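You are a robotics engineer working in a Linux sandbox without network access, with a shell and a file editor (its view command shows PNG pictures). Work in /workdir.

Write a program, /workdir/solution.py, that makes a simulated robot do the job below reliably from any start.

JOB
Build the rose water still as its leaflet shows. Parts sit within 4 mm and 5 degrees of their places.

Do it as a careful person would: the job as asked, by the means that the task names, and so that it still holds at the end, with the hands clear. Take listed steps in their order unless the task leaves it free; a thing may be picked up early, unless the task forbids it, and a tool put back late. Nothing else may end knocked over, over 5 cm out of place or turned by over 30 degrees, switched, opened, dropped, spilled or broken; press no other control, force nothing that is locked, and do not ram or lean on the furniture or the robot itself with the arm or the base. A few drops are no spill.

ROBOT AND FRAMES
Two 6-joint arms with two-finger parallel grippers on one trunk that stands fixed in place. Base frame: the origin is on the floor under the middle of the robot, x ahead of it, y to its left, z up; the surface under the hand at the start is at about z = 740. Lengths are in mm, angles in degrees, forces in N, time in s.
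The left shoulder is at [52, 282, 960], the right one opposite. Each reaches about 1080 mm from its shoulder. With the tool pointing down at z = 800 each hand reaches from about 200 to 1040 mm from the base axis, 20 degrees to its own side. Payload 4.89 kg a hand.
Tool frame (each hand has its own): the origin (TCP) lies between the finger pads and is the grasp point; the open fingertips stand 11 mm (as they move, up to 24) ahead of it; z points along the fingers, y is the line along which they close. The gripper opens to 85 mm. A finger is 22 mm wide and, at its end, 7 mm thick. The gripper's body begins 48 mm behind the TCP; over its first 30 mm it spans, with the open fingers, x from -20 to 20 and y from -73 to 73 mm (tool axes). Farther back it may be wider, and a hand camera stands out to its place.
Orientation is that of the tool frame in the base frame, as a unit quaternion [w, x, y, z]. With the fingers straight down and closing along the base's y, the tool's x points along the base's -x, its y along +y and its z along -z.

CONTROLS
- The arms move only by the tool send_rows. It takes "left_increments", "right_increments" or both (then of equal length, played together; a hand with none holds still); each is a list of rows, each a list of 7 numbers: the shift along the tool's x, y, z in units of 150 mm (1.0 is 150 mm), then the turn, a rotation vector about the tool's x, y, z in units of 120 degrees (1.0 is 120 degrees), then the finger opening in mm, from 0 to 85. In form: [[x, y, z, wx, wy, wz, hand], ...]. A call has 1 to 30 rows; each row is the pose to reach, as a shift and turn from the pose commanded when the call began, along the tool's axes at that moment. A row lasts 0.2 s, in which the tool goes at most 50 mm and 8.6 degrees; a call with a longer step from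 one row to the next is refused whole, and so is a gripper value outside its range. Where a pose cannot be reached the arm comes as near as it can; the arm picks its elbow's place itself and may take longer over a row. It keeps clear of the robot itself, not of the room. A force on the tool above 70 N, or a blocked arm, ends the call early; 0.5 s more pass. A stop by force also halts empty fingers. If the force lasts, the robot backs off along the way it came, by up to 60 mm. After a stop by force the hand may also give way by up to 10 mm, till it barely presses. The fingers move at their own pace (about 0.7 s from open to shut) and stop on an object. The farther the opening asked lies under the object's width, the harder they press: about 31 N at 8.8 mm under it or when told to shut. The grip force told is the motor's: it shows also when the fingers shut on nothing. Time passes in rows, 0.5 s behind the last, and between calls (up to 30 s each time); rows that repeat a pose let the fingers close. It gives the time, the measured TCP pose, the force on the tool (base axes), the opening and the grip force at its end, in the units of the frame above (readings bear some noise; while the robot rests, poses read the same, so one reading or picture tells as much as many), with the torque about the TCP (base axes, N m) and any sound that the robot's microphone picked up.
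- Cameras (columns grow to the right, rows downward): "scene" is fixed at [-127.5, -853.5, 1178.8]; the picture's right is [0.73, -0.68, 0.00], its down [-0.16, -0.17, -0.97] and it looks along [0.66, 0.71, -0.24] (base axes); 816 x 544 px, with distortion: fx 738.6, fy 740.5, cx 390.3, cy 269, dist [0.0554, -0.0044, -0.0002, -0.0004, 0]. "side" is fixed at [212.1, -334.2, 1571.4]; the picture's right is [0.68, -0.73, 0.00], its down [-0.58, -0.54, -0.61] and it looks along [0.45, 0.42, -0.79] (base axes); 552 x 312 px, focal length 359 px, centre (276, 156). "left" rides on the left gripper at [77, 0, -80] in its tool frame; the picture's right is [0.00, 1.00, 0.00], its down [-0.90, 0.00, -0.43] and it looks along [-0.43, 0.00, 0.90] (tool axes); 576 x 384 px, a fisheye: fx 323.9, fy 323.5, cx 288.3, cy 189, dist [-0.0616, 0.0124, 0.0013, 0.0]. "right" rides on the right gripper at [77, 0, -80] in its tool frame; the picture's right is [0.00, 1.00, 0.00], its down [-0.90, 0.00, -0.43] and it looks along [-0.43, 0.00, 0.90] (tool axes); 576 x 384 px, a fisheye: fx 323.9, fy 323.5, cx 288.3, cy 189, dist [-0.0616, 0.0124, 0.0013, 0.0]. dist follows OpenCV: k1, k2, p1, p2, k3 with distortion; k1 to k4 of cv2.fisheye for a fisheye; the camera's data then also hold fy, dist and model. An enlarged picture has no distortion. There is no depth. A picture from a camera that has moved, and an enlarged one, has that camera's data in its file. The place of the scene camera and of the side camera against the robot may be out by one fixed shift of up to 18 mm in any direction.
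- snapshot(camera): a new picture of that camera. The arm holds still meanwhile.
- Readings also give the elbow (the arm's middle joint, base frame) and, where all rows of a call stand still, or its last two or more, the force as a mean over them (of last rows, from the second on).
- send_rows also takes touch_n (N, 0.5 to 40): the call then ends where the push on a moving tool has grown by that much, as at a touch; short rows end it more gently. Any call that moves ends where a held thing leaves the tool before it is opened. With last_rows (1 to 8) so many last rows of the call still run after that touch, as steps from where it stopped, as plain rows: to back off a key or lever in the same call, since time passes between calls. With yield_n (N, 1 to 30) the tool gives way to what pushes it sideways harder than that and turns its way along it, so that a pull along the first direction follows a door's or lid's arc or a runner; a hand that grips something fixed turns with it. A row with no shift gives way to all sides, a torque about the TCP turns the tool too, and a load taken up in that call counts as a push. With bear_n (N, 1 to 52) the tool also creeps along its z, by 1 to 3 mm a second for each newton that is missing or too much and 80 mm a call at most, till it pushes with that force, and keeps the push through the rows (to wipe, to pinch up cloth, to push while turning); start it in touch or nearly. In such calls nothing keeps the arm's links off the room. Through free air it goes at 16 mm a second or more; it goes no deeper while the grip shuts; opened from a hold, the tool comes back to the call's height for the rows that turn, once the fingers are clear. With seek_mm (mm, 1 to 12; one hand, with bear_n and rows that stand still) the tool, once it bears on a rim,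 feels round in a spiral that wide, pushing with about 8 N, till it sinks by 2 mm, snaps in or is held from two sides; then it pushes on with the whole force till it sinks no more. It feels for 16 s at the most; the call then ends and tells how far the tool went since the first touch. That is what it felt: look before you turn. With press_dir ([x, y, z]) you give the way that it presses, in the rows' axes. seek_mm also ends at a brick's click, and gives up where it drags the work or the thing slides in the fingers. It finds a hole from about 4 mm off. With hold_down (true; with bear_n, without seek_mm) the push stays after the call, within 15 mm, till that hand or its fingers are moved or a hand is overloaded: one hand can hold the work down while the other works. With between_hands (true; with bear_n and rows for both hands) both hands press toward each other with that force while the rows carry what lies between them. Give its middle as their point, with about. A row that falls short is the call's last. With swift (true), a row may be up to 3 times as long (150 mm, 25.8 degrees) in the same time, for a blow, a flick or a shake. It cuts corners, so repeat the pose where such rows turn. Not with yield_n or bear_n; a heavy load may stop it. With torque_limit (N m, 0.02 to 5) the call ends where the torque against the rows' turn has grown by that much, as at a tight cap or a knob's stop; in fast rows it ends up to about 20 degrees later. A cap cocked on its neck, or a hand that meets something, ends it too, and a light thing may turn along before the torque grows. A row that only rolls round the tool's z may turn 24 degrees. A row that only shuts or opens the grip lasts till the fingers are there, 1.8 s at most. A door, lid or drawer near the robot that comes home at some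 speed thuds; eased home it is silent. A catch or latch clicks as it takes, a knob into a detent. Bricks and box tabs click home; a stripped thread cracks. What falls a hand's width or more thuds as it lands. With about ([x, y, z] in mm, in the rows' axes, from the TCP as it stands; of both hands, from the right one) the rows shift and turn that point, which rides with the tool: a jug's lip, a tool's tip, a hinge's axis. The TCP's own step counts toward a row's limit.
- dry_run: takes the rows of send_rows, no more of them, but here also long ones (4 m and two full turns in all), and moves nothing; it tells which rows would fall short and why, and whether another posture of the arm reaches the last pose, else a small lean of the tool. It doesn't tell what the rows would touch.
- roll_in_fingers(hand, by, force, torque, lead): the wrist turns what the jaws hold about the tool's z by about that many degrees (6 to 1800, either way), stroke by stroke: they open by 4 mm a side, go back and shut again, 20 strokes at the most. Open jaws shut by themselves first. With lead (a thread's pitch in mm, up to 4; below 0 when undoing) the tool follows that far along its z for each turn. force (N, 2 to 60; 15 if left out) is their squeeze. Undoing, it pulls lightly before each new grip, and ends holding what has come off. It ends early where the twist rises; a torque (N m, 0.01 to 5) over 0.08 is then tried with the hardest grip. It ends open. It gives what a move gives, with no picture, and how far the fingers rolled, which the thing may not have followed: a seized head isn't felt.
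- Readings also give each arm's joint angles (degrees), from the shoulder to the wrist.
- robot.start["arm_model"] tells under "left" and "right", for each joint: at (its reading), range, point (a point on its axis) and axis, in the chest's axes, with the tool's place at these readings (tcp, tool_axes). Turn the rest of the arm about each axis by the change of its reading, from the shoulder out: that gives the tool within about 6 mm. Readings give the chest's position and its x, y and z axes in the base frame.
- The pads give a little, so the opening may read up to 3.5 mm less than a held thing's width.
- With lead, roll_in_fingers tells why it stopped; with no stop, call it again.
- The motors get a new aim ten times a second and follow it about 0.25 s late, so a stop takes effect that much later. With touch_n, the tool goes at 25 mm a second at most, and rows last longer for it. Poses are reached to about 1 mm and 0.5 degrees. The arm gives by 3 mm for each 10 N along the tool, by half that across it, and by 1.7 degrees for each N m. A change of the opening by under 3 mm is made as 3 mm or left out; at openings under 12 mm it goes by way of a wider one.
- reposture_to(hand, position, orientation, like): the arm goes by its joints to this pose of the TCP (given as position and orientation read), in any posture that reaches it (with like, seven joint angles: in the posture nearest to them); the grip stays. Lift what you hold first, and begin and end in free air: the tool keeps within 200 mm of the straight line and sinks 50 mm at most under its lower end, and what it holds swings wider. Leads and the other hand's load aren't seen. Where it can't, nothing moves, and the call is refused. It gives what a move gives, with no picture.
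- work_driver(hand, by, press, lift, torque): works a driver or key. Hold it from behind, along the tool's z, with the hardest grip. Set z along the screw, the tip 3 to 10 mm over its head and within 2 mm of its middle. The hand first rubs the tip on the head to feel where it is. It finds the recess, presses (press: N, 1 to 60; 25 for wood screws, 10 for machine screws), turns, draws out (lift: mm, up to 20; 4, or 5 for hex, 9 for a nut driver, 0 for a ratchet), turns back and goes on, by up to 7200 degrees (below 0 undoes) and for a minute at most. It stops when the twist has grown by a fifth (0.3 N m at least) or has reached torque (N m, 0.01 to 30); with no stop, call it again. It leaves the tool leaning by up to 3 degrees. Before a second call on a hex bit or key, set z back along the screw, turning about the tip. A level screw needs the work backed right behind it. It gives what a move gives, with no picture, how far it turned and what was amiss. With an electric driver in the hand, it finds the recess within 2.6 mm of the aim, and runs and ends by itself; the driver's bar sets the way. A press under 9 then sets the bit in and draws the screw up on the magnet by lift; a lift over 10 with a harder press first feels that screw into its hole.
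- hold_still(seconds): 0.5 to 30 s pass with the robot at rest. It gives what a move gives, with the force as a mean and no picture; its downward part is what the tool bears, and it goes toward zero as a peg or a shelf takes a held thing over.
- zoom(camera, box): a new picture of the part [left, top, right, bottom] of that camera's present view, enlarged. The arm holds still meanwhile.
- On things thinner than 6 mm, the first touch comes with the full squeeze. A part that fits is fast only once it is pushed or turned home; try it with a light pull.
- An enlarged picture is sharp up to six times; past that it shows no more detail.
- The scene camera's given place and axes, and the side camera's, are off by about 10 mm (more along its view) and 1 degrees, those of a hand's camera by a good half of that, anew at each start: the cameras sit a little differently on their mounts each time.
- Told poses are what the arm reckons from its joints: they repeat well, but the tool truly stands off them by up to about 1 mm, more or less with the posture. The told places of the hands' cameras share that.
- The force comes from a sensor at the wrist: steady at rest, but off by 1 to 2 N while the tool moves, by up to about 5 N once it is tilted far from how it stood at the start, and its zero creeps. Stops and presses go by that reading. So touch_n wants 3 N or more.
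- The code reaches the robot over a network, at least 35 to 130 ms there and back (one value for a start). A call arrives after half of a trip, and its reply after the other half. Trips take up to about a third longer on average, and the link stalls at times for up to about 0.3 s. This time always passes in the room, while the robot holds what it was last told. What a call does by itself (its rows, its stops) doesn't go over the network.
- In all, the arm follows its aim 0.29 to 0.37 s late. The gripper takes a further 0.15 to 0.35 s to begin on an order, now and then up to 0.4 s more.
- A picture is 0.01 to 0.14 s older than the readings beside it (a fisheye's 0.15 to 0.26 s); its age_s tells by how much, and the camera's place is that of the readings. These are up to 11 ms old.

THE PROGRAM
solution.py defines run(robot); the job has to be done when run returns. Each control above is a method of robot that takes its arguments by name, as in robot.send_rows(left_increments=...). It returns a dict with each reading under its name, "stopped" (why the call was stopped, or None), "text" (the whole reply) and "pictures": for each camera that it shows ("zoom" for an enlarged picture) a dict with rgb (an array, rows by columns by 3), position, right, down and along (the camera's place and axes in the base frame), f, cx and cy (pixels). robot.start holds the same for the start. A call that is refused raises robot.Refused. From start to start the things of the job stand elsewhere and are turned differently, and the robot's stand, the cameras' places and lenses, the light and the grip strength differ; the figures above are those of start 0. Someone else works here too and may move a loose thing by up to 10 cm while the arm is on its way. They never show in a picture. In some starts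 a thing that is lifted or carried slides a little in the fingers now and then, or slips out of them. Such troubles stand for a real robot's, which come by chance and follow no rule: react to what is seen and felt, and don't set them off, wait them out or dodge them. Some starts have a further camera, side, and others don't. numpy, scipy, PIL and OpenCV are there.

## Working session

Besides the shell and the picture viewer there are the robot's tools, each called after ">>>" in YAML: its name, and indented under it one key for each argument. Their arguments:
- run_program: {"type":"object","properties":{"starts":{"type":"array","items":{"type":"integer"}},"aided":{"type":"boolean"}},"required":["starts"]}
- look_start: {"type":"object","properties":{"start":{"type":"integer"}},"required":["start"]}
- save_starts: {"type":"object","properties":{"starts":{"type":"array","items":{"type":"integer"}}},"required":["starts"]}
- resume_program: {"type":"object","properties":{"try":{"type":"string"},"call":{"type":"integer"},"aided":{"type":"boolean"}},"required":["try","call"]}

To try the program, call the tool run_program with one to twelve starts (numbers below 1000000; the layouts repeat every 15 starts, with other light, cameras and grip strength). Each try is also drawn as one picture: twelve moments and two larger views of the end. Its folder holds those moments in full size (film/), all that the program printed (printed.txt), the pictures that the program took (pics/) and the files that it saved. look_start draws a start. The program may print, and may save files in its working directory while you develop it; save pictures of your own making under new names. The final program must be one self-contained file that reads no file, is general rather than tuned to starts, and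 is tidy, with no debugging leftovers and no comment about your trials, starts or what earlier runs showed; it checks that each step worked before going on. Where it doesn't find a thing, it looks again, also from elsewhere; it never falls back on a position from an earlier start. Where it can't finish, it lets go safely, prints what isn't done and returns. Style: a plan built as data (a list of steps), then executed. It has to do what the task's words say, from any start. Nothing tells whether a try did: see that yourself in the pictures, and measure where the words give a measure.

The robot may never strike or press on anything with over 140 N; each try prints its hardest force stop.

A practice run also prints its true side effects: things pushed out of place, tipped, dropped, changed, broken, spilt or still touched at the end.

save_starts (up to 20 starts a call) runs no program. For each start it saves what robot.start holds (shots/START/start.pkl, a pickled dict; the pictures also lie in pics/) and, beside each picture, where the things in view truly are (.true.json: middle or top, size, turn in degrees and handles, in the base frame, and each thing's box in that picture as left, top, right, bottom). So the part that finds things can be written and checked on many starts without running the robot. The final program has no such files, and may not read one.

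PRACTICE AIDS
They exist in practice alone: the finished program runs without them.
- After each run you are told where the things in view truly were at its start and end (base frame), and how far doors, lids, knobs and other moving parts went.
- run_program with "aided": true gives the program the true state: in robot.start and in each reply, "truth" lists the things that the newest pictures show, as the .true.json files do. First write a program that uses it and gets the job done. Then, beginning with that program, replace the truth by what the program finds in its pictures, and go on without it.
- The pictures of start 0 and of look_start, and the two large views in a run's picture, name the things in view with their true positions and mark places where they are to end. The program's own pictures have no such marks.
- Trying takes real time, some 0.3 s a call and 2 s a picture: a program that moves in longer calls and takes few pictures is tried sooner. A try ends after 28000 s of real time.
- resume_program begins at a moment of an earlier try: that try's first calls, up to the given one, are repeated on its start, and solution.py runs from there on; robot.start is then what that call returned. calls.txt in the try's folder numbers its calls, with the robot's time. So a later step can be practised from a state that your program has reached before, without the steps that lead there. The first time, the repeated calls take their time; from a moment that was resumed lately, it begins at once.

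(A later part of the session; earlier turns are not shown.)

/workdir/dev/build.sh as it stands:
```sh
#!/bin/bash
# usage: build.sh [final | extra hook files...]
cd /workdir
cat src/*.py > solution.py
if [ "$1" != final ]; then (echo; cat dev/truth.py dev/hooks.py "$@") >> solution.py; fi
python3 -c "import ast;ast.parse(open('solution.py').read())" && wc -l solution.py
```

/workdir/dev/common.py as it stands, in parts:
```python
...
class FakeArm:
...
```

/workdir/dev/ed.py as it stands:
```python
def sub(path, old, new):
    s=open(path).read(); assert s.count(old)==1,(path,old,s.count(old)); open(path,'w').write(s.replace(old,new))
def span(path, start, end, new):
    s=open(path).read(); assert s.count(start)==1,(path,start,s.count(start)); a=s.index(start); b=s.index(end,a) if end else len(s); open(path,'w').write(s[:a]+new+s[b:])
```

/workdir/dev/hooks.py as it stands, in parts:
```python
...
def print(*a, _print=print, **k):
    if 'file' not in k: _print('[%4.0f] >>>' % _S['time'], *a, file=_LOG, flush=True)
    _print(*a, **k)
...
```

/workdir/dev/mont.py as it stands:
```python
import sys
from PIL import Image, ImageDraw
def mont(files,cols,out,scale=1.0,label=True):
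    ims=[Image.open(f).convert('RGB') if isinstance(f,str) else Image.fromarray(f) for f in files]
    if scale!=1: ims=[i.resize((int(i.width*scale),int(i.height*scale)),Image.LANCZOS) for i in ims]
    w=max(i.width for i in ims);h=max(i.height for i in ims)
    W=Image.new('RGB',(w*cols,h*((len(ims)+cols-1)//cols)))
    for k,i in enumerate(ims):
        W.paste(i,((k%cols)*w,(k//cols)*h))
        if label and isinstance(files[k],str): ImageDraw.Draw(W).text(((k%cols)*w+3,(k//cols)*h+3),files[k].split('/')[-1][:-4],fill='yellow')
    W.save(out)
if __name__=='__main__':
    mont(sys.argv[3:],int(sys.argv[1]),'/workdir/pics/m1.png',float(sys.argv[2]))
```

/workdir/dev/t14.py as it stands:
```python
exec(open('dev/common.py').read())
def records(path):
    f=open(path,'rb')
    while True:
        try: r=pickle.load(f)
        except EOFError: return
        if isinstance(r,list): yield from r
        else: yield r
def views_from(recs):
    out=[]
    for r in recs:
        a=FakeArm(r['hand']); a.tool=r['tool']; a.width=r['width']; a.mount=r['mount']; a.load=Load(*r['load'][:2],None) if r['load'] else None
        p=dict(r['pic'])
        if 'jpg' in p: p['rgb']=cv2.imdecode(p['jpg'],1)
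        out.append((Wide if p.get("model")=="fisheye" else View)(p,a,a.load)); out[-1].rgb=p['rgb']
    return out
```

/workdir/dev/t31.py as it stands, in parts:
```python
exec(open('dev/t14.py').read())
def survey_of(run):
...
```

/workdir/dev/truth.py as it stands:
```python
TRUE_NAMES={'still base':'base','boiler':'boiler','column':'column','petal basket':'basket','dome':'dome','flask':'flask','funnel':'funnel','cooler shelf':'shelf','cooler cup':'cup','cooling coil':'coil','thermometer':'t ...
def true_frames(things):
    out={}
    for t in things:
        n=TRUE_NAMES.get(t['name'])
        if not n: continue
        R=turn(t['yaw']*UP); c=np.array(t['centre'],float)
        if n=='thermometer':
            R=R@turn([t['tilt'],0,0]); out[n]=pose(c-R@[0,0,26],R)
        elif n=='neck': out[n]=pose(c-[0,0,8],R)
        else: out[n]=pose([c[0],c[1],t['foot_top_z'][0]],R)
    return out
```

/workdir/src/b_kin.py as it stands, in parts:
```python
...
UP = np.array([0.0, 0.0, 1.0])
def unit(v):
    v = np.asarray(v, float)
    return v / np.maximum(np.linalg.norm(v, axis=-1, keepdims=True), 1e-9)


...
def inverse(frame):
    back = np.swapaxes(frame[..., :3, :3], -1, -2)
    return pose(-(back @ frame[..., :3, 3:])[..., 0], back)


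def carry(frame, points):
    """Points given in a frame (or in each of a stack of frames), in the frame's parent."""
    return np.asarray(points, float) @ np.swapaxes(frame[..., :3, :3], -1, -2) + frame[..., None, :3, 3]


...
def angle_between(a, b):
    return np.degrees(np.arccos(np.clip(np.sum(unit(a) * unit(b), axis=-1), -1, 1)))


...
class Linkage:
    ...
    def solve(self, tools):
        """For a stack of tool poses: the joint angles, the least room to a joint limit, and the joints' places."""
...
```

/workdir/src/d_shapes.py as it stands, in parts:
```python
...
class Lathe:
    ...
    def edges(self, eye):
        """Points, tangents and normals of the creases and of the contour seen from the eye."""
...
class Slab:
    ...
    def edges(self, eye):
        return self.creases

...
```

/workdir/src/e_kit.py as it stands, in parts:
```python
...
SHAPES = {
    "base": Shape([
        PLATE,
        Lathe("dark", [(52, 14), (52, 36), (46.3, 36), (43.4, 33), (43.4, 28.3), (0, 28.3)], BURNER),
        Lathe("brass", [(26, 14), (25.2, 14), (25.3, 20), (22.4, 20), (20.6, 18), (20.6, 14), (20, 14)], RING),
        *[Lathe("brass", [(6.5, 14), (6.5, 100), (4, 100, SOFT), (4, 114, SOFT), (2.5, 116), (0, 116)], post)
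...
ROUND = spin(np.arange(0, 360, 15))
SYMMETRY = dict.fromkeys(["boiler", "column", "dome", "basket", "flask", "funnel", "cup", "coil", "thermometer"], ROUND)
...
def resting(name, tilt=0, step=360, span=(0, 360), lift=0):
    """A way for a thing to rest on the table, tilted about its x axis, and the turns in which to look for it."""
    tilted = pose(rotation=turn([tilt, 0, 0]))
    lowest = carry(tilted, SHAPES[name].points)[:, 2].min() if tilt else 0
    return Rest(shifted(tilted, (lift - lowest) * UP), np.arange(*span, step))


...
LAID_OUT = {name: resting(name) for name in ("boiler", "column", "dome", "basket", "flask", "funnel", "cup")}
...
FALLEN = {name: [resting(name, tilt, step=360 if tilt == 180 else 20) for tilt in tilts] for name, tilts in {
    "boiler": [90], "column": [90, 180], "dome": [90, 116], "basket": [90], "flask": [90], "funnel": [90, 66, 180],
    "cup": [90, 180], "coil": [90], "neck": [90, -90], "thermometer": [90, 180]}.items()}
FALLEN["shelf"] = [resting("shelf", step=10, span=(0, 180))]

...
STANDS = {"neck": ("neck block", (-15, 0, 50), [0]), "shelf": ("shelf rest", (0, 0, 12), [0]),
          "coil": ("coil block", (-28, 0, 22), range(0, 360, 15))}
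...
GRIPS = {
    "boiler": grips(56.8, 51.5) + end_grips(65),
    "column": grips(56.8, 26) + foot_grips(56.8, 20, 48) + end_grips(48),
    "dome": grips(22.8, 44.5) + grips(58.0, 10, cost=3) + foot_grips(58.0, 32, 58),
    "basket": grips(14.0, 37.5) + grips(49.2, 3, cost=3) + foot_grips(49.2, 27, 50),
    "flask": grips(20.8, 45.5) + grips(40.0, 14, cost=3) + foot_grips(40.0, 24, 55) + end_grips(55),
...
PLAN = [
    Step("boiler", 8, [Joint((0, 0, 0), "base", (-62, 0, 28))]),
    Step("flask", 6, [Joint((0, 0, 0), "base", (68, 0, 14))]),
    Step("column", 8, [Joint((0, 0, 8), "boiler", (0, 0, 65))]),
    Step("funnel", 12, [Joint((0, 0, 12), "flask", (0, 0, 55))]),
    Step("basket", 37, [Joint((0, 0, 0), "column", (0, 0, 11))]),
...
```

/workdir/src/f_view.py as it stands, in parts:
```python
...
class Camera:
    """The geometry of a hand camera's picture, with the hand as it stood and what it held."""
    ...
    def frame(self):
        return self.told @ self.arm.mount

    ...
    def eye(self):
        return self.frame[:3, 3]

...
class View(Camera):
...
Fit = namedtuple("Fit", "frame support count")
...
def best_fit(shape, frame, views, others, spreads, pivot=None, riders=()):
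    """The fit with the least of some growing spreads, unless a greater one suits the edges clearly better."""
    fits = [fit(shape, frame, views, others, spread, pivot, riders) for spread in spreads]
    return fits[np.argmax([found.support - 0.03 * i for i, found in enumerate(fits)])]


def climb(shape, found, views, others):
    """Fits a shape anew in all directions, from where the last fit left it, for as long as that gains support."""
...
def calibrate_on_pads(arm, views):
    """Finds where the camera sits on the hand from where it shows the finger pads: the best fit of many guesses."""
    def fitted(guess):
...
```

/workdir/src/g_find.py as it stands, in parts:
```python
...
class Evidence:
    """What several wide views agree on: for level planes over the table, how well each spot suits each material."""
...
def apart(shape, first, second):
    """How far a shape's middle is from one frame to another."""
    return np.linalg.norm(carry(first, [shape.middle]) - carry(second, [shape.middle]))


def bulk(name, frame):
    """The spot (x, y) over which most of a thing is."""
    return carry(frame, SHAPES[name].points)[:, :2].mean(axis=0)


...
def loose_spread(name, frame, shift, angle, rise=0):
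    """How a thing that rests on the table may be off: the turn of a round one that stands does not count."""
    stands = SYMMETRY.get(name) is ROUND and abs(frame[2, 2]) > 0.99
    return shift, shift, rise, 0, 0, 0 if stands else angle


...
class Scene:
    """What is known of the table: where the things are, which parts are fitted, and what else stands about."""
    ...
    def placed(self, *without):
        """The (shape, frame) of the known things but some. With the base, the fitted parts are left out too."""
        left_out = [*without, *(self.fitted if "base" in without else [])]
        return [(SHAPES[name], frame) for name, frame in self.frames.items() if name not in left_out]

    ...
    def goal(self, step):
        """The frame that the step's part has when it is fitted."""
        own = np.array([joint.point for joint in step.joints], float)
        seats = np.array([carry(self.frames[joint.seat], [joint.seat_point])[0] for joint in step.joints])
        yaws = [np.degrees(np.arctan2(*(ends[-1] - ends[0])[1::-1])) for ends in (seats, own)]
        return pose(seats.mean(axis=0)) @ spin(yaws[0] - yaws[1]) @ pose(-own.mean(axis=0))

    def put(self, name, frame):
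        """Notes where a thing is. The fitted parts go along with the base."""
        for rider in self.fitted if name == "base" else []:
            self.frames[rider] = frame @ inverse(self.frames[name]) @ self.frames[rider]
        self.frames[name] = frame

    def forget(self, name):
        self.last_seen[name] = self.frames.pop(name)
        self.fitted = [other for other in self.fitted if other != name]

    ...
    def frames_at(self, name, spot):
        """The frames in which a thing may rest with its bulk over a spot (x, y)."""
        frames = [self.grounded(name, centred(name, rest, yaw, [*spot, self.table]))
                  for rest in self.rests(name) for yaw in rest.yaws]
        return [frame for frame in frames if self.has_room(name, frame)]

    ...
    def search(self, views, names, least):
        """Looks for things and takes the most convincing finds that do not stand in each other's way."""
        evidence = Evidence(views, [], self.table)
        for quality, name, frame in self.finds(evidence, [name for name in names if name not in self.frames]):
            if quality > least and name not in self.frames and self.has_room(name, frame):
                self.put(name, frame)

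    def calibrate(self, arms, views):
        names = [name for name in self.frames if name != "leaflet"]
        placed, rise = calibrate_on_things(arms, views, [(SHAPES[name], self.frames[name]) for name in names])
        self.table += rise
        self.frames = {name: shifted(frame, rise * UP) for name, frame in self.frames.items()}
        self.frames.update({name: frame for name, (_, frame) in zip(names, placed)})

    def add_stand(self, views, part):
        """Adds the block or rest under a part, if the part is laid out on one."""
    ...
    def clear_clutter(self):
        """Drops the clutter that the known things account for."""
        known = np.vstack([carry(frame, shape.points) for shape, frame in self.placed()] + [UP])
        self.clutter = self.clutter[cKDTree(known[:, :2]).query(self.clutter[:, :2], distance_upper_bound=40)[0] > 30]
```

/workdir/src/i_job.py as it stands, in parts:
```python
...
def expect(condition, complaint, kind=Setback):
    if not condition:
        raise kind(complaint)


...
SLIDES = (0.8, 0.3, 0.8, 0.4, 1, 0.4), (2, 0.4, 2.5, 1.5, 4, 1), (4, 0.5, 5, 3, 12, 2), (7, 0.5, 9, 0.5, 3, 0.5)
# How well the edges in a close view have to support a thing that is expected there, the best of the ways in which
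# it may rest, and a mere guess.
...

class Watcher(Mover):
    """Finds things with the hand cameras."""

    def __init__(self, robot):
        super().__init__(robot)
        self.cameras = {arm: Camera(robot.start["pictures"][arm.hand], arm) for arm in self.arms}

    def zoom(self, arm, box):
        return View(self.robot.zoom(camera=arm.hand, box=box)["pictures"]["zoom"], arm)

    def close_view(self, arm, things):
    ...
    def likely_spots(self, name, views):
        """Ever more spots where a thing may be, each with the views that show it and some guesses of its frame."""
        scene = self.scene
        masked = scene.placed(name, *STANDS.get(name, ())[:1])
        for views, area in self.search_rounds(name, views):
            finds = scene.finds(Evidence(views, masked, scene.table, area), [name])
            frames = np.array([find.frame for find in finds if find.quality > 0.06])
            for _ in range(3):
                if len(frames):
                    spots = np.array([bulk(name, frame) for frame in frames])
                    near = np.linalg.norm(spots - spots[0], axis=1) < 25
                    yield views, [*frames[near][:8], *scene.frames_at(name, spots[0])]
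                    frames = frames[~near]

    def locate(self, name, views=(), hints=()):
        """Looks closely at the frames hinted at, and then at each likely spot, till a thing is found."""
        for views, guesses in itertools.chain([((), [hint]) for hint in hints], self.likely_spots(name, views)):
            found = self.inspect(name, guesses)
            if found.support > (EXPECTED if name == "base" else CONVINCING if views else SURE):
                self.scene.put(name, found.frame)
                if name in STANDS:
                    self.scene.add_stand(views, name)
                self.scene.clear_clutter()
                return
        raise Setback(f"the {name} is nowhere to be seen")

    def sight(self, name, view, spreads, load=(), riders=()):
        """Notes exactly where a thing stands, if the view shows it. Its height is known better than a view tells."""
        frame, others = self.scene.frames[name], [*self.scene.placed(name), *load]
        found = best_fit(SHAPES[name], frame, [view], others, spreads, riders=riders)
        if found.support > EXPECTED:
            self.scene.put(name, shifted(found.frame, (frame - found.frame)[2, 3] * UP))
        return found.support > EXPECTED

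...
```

View /workdir/runs/020_start207/film.png

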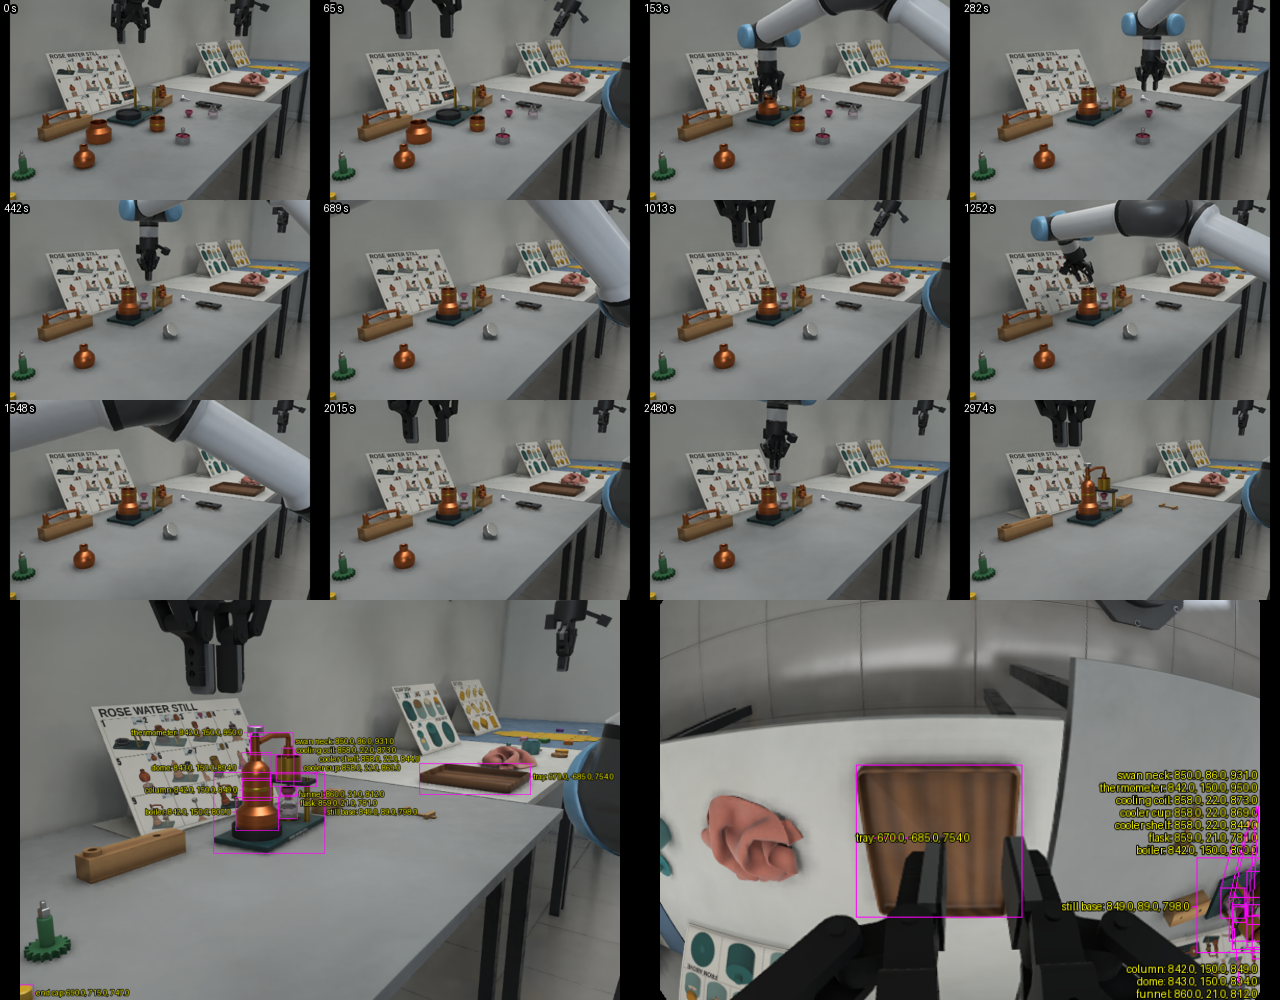

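```bash
cd /workdir && d=runs/020_start207/pics; rm -f pics/m1.png; python3 dev/mont.py 8 0.29 $(ls $d/*_zoom.png | sort -V | sed -n 24,71p); ls $d/*.png | sort -V | sed -n 36,75p | xargs -n1 basename | tr '\n' ' '
```

```text
147_zoom.png 153_zoom.png 173_zoom.png 177_zoom.png 182_zoom.png 188_zoom.png 192_zoom.png 194_left.png 196_left.png 202_left.png 205_left.png 207_left.png 210_zoom.png 214_zoom.png 217_zoom.png 220_zoom.png 224_zoom.png 227_zoom.png 231_left.png 235_left.png 237_left.png 239_left.png 242_left.png 244_left.png 249_zoom.png 252_zoom.png 255_zoom.png 258_zoom.png 263_right.png 266_right.png 269_right.png 271_right.png 273_right.png 275_right.png 282_zoom.png 285_zoom.png 287_left.png 289_left.png 291_left.png 294_left.png 
```

View /workdir/pics/m1.png

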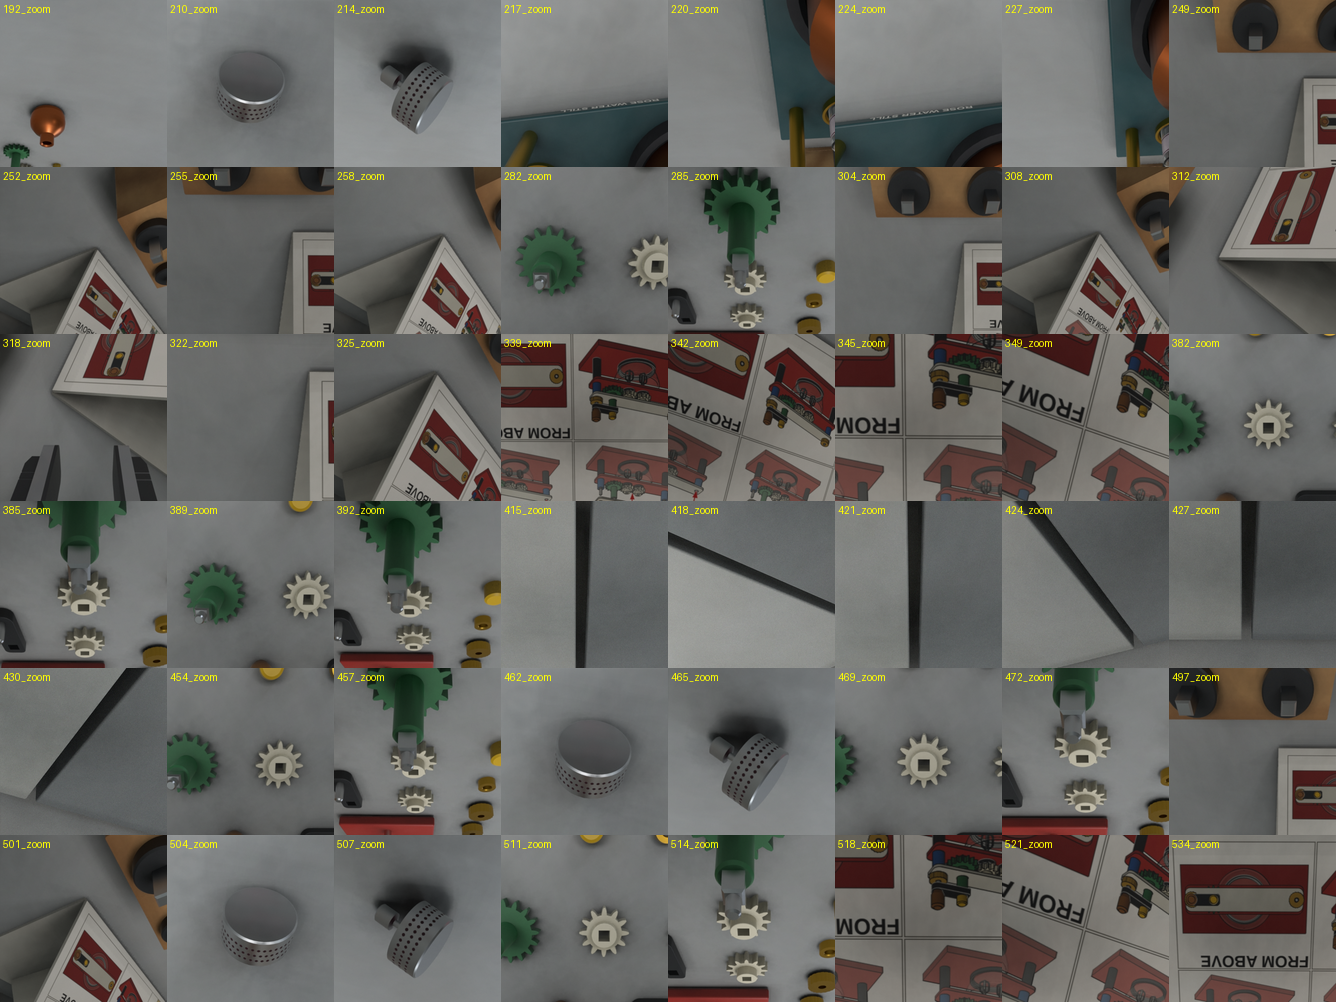

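```bash
cd /workdir && cat > dev/t33.py <<'EOF'
exec(open('dev/common.py').read())
from scipy.spatial import ConvexHull
for n in GRIPS:
    if SYMMETRY[n] is not ROUND: continue
    P=np.vstack([s.corners for s in SHAPES[n].solids]); P=np.vstack([P,P*[-1,1]]); H=P[ConvexHull(P).vertices]
    com=np.array([0,SHAPES[n].points[:,2].mean()]); out=[]
    for a,b in zip(H,np.roll(H,-1,0)):
        L=np.linalg.norm(b-a); t=(b-a)/L; nrm=np.array([t[1],-t[0]]); s=(com-a)@t
        if nrm[0]>-1e-6 and L>7: out.append('%.0f(len %.0f, com at %.0f)'%(np.degrees(np.arccos(-nrm[1])),L,s))
    print(n,out,'| have',[round(float(angle_between(r.frame[:3,2],UP))) for r in FALLEN[n]])
EOF
python3 dev/t33.py; python3 - <<'EOF'
import glob,re,collections
rows=[]
for f in sorted(glob.glob('/workdir/runs/01[5-9]*/log.txt')):
    if '019_start114' in f: continue
    best=0;n=0
    for l in open(f):
        if 'finds' in l or 'LOCATE ' in l: best=0
        m=re.search(r'(inspect|climb) +\S+ +sup (\S+) n(\d+)',l)
        if m:
            s=float(re.search(r'([\d.]+)\*',m.group(2)).group(1))
            if s>best: best,n=s,int(m.group(3))
        m=re.search(r'LOCATED (\w+) err \[([^\]]*)\] tilt (\d+) z (\S+) true tilt (\S+)',l)
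        if m:
            e=sum(float(x)**2 for x in m.group(2).split())**.5
            rows.append((m.group(1),best,n,e,int(m.group(3)),m.group(5),f[14:26]))
by=collections.defaultdict(list)
for r in rows: by[r[0]].append(r)
for k,v in by.items():
    good=sorted(r[1] for r in v if r[3]<4)
    print(k,'good',len(good),good[:5],'tilts',sorted({r[5] for r in v},key=lambda x:float(x) if x!='None' else -1),'| bad',[(r[1],r[2],round(r[3]),r[4],r[5],r[6]) for r in v if r[3]>=4])
EOF
```

```text
boiler ['180(len 57, com at 28)', '0(len 83, com at 42)', '90(len 34, com at 23)', '116(len 33, com at 9)'] | have [90]
column ['90(len 40, com at 14)', '180(len 57, com at 28)', '0(len 48, com at 24)', '65(len 8, com at 9)'] | have [90, 180]
dome ['180(len 23, com at 11)', '0(len 48, com at 24)', '65(len 8, com at 8)', '86(len 9, com at 12)', '95(len 9, com at 7)', '118(len 36, com at 10)'] | have [90, 116]
basket ['0(len 47, com at 24)', '90(len 23, com at 14)', '125(len 31, com at 7)', '180(len 12, com at 6)'] | have [90]
flask ['0(len 40, com at 20)', '90(len 28, com at 24)', '91(len 8, com at -4)', '117(len 21, com at -2)', '180(len 21, com at 10)'] | have [90]
funnel ['90(len 8, com at -4)', '180(len 34, com at 17)', '0(len 12, com at 6)', '65(len 23, com at 12)'] | have [90, 66, 180]
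cup ['90(len 49, com at 19)', '180(len 57, com at 28)', '0(len 34, com at 17)', '30(len 12, com at -2)'] | have [90, 180]
coil ['180(len 23, com at 11)', '59(len 31, com at 42)', '90(len 33, com at 24)', '109(len 25, com at -3)'] | have [90]
thermometer ['71(len 41, com at 36)', '90(len 10, com at -0)', '180(len 30, com at 15)'] | have [90, 180]
column good 10 [0.55, 0.61, 0.62, 0.63, 0.63] tilts ['0', '90', '180'] | bad []
base good 2 [0.4, 0.4] tilts ['0'] | bad []
boiler good 15 [0.52, 0.53, 0.55, 0.55, 0.62] tilts ['0', '117'] | bad []
funnel good 8 [0.62, 0.65, 0.68, 0.7, 0.72] tilts ['0', '16', '65'] | bad [(0.57, 194, 155, 180, '16', '016_start3/l'), (0.62, 194, 155, 180, '16', '016_start3/l'), (0.63, 194, 156, 180, '16', '016_start3/l'), (0.61, 193, 155, 180, '16', '016_start3/l'), (0.68, 194, 155, 180, '16', '016_start3/l'), (0.69, 193, 155, 180, '16', '016_start3/l'), (0.7, 194, 155, 180, '16', '016_start3/l'), (0.66, 193, 155, 180, '16', '016_start3/l')]
neck good 14 [0.47, 0.51, 0.52, 0.52, 0.53] tilts ['0', '7', '101'] | bad []
flask good 11 [0.43, 0.43, 0.44, 0.5, 0.52] tilts ['0', '90'] | bad []
dome good 26 [0.59, 0.59, 0.6, 0.6, 0.61] tilts ['0', '118'] | bad []
thermometer good 9 [0.52, 0.54, 0.54, 0.56, 0.57] tilts ['71', '90'] | bad [(0.4, 284, 40, 90, '90', '016_start4/l'), (0.44, 285, 40, 90, '90', '016_start4/l')]
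basket good 5 [0.64, 0.75, 0.76, 0.78, 0.78] tilts ['0'] | bad []
shelf good 4 [0.64, 0.65, 0.69, 0.71] tilts ['0', '15', '16', '170'] | bad []
cup good 8 [0.51, 0.66, 0.69, 0.74, 0.75] tilts ['0', '90', '167'] | bad []
coil good 2 [0.65, 0.77] tilts ['0'] | bad [(0.69, 55, 48, 91, '0', '017_start1/l')]
```

```bash
cd /workdir && cat > dev/t34.py <<'EOF'
exec(open('dev/t14.py').read())
r=next(r for r in records('runs/019_start117/log.pkl') if r['who']=='survey'); v=views_from(r['views'][:1])[0]; NOM=inverse(v.tool)@v.told
run='020_start207'; arms={h:FakeArm(h) for h in('left','right')}
def load(name,hand,width):
    f=f'runs/{run}/pics/{name}'; p=json.load(open(f+'.json')); p['rgb']=cv2.imread(f+'.png')[...,::-1].copy(); a=arms[hand]; a.width=width; a.load=None; a.tool=np.eye(4)
    a.tool=Camera(p,a).told@inverse(NOM); v=(Wide if p.get('model')=='fisheye' else View)(p,a); v.rgb=p['rgb']; return v
names=sorted((os.path.basename(f)[:-4] for f in glob.glob(f'runs/{run}/pics/*.png')),key=lambda n:int(n.split('_')[0]))[4:]
cache='/tmp/s207.pkl'
if not os.path.exists(cache):
    wide=[]; pads=[]
    for n in names:
        if n.endswith('zoom'):
            pads.append(load(n,['left','right'][len(pads)//2],[50,20][len(pads)%2]))
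            if len(pads)==4: break
        else: wide.append(load(n,n.split('_')[1],85))
    sc=Scene()
    for a in arms.values(): calibrate_on_pads(a,[v for v in wide+pads if v.arm is a])
    for ns,least in (['base'],.12),(LAID_OUT,.3): sc.search(wide,ns,least); sc.calibrate(list(arms.values()),wide)
    sc.search(wide,LAID_OUT,.24); sc.search(wide,['leaflet'],.1)
    for p in STANDS: sc.add_stand(wide,p)
    pickle.dump((sc.__dict__,{h:a.mount for h,a in arms.items()}),open(cache,'wb'))
d,m=pickle.load(open(cache,'rb')); sc=Scene(); sc.__dict__.update(d)
for h in m: arms[h].mount=m[h]
for st in PLAN[:4]: sc.put(st.part,sc.goal(st)); sc.fitted.append(st.part)
sc.forget('basket'); shape=SHAPES['basket']
def centre(views):
    A=0;b=0
    for v in views:
        u=v.frame[:3,:3]@unit([*((v.size/2-v.centre)/v.focal),1]); P=np.eye(3)-np.outer(u,u); A=A+P; b=b+P@v.eye
    return np.linalg.solve(A,b)
def inspect(views,guesses):
    others=sc.placed('basket')
    fits=sorted((best_fit(shape,g,views,others,[loose_spread('basket',g,s,s,1) for s in(3,8)]) for g in guesses),key=lambda f:-f.support)
    return max((climb(shape,f,views,others) for f in fits[:4]),key=lambda f:f.support)
show=lambda f:'%.2f n%d at %s tilt %.0f'%(f.support,f.count,carry(f.frame,[shape.middle])[0].round(),angle_between(f.frame[:3,2],UP))
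for tilts in [90],[90,125]:
    FALLEN['basket']=[resting('basket',t,step=20) for t in tilts]; print('rests',tilts)
    wide=[load(f'{k}_left','left',4) for k in(194,196,202,205,207)]
    finds=sc.finds(Evidence(wide,sc.placed('basket'),sc.table,((500,-50),(900,350))),['basket'])
    print('  finds',[('%.2f'%f.quality,bulk('basket',f.frame).round(),round(float(angle_between(f.frame[:3,2],UP)))) for f in finds[:4]])
    spot=bulk('basket',finds[0].frame); near=[f.frame for f in finds if np.linalg.norm(bulk('basket',f.frame)-spot)<25][:8]
    print('  first inspect',show(inspect([load(f'{k}_zoom','left',4) for k in(210,214)],near+sc.frames_at('basket',spot))))
    for pair in (462,465),(504,507),(304,308),(249,252),(282,285),(339,342),(382,385),(454,457),(518,521),(217,220):
        vs=[load(f'{k}_zoom','left',4) for k in pair]; c=centre(vs)
        print('  ',pair,c.round(),show(inspect(vs,sc.frames_at('basket',c[:2]))),flush=True)
EOF
timeout 570 python3 dev/t34.py
```

```text
rests [90]
  finds [('0.19', array([761.,  65.]), 44), ('0.14', array([593., 209.]), 104), ('0.12', array([768.,  96.]), 123), ('0.11', array([600., 207.]), 0)]
  first inspect 0.00 n0 at [768.  66. 771.] tilt 44
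   (462, 465) [599. 206. 751.] 0.14 n288 at [605. 204. 767.] tilt 92
   (504, 507) [598. 206. 751.] 0.14 n285 at [605. 203. 767.] tilt 92
   (304, 308) [973. 722. 803.] 0.05 n267 at [973. 733. 763.] tilt 90
   (249, 252) [976. 717. 787.] 0.13 n266 at [972. 725. 760.] tilt 87
   (282, 285) [756. 672. 758.] 0.24 n280 at [757. 672. 764.] tilt 89
   (339, 342) [1039.  888.  806.] 0.38 n273 at [1047.  877.  771.] tilt 93
   (382, 385) [762. 712. 747.] 0.16 n281 at [774. 710. 769.] tilt 84
   (454, 457) [757. 700. 755.] 0.16 n276 at [757. 694. 763.] tilt 89
   (518, 521) [1053.  886.  806.] 0.32 n208 at [1042.  875.  761.] tilt 87
   (217, 220) [768.  61. 759.] 0.27 n220 at [785.  61. 763.] tilt 105
rests [90, 125]
  finds [('0.19', array([761.,  65.]), 44), ('0.14', array([593., 209.]), 104), ('0.12', array([768.,  96.]), 123), ('0.11', array([600., 207.]), 0)]
  first inspect 0.00 n0 at [768.  66. 771.] tilt 44
   (462, 465) [599. 206. 751.] 0.56 n182 at [608. 209. 760.] tilt 125
   (504, 507) [598. 206. 751.] 0.56 n181 at [608. 209. 760.] tilt 125
   (304, 308) [973. 722. 803.] 0.35 n273 at [957. 715. 756.] tilt 118
   (249, 252) [976. 717. 787.] 0.32 n293 at [960. 715. 752.] tilt 119
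   (282, 285) [756. 672. 758.] 0.24 n280 at [757. 672. 764.] tilt 89
   (339, 342) [1039.  888.  806.] 0.38 n273 at [1047.  877.  771.] tilt 93
   (382, 385) [762. 712. 747.] 0.12 n162 at [762. 720. 758.] tilt 125
   (454, 457) [757. 700. 755.] 0.16 n276 at [757. 694. 763.] tilt 89
   (518, 521) [1053.  886.  806.] 0.32 n208 at [1042.  875.  761.] tilt 87
   (217, 220) [768.  61. 759.] 0.27 n220 at [784.  73. 762.] tilt 105
```

```bash
cd /workdir && cat dev/t23.py | head -30
```

```text
exec(open('dev/t11.py').read())
def case(seed,name=None,k=None):
    rng=np.random.default_rng(seed); s=int(rng.integers(15)); sc=layout(s); arms=sim_arms(s); sc.laid_out=dict(sc.frames)
    for a in arms: a.aim=downward(450,650*a.linkage.side,1100)
    for st in PLAN:
        if st.part==name: break
        sc.frames[st.part]=sc.goal(st); sc.fitted.append(st.part)
    if name not in sc.frames: return None
    src=sc.frames.pop(name); goal=sc.goal(st); sh=SHAPES[name]
    rest=([LAID_OUT[name]]*(name not in STANDS)+FALLEN[name])[k]
    for _ in range(50):
        p=src[:2,3]+rng.uniform(0,.7)*(goal-src)[:2,3]+rng.normal(size=2)*55
        f=pose([*p,740])@spin(rng.uniform(0,360))@pose(-carry(rest.frame,[sh.middle])[0]*[1,1,0])@rest.frame
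        P=carry(inverse(sc.frames['base'])@f,sh.points)
        if np.all(np.abs(P[:,:2].mean(0))<PLATE.half[:2]-15): f=shifted(f,14*UP)
        sp=Space(sc); pts=carry(f,sh.points)
        if sp.tree.query(pts[pts[:,2]>pts[:,2].min()+3])[0].min()>2.5 and pts[:,0].max()<sp.wall and all(overlap((sh,f),o)<0.02 for o in sc.placed()): break
    sc.frames[name]=f
    return s,sc,arms,st
if 't23' in sys.argv[0]:
  N=int(sys.argv[1])
  for name in sys.argv[2:]:
    name,*ks=name.split(':')
    for k in (map(int,ks) if ks else range((name not in STANDS)+len(FALLEN[name]))):
        bad=[]; n=0; t0=time.time(); costs=[]; relay=0
        for seed in range(N):
            c=case(seed,name,k)
            if c is None: continue
            s,sc,arms,st=c; f=sc.frames[name]; n+=1
            out=' | '.join(simulate(sc,arms,st)); relay+='RELAY' in out or '(' in out
```

```bash
cd /workdir && python3 - <<'EOF'
exec(open('dev/ed.py').read())
span('src/e_kit.py','    "boiler": [90], "column"','FALLEN["shelf"]','''    "boiler": [90, 116], "column": [90, 180], "dome": [90, 117], "basket": [90, 125], "flask": [90, 117],
    "funnel": [90, 66, 180], "cup": [90, 180], "coil": [90], "neck": [90, -90], "thermometer": [90, 180]}.items()}
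''')
span('src/i_job.py','# How well the edges in a close view','\n\nclass Watcher','''# How well the edges in a close view have to support a thing that is expected there, the best of all finds, and a find
# that ends the search. Dark things and glass show fainter edges.
EXPECTED, CONVINCING, SURE = 0.28, 0.37, 0.48
FAINT = {"base": EXPECTED, "flask": CONVINCING}
''')
sub('src/i_job.py','''            finds = scene.finds(Evidence(views, masked, scene.table, area), [name])
''','''            finds = scene.finds(Evidence(views, masked, scene.table, area), [name])
            if name in scene.last_seen:
                finds.sort(key=lambda find: -find.quality / (300 + apart(shape, scene.last_seen[name], find.frame)))
''')
sub('src/i_job.py','''        """Ever more spots where a thing may be, each with the views that show it and some guesses of its frame."""
        scene = self.scene
''','''        """Ever more spots where a thing may be, each with the views that show it and some guesses of its frame. Those
        near where it was last seen count for more."""
        scene, shape = self.scene, SHAPES[name]
''')
span('src/i_job.py','    def locate(self','    def sight(self','''    def locate(self, name, views=(), hints=()):
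        """Looks closely at the frames hinted at, and then at each likely spot, till a thing is surely found. Failing
        that, the best of all finds may do."""
        best = Fit(None, 0.0, 0)
        for views, guesses in itertools.chain([((), [hint]) for hint in hints], self.likely_spots(name, views)):
            found = self.inspect(name, guesses)
            best = max(best, found, key=lambda either: either.support)
            if found.support > (FAINT.get(name, SURE) if views else SURE):
                break
        expect(best.support > FAINT.get(name, CONVINCING), f"the {name} is nowhere to be seen")
        self.scene.put(name, best.frame)
        if name in STANDS:
            self.scene.add_stand(views, name)
        self.scene.clear_clutter()

''')
EOF
awk 'length>120{print FILENAME": "FNR}' src/*.py; export OMP_NUM_THREADS=1 OPENBLAS_NUM_THREADS=1; timeout 560 python3 dev/t23.py 10 basket:2 flask:2 > /tmp/a.txt & timeout 560 python3 dev/t23.py 10 boiler:2 basket:1 > /tmp/b.txt; wait; cut -c1-260 /tmp/a.txt /tmp/b.txt
```

```text
basket 2 tilt 125 bad 0/10 relay 10 21.4s 
flask 2 tilt 117 bad 0/10 relay 10 11.4s 
boiler 2 tilt 116 bad 0/10 relay 5 6.9s 
basket 1 tilt 90 bad 0/10 relay 0 3.7s 
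```

```bash
cd /workdir && cat > dev/h_cfg.py <<'EOF'
MISS_STARTS = []
DROP_SHARE = {None: 0.04, "basket": 1.0, "flask": 0.5, "thermometer": 0.5}
DROP_SPAN = 0.05, 0.6
DROP_TILT = 0.85
EOF
dev/build.sh dev/h_cfg.py dev/h_drop.py
```

```text
2134 solution.py
```

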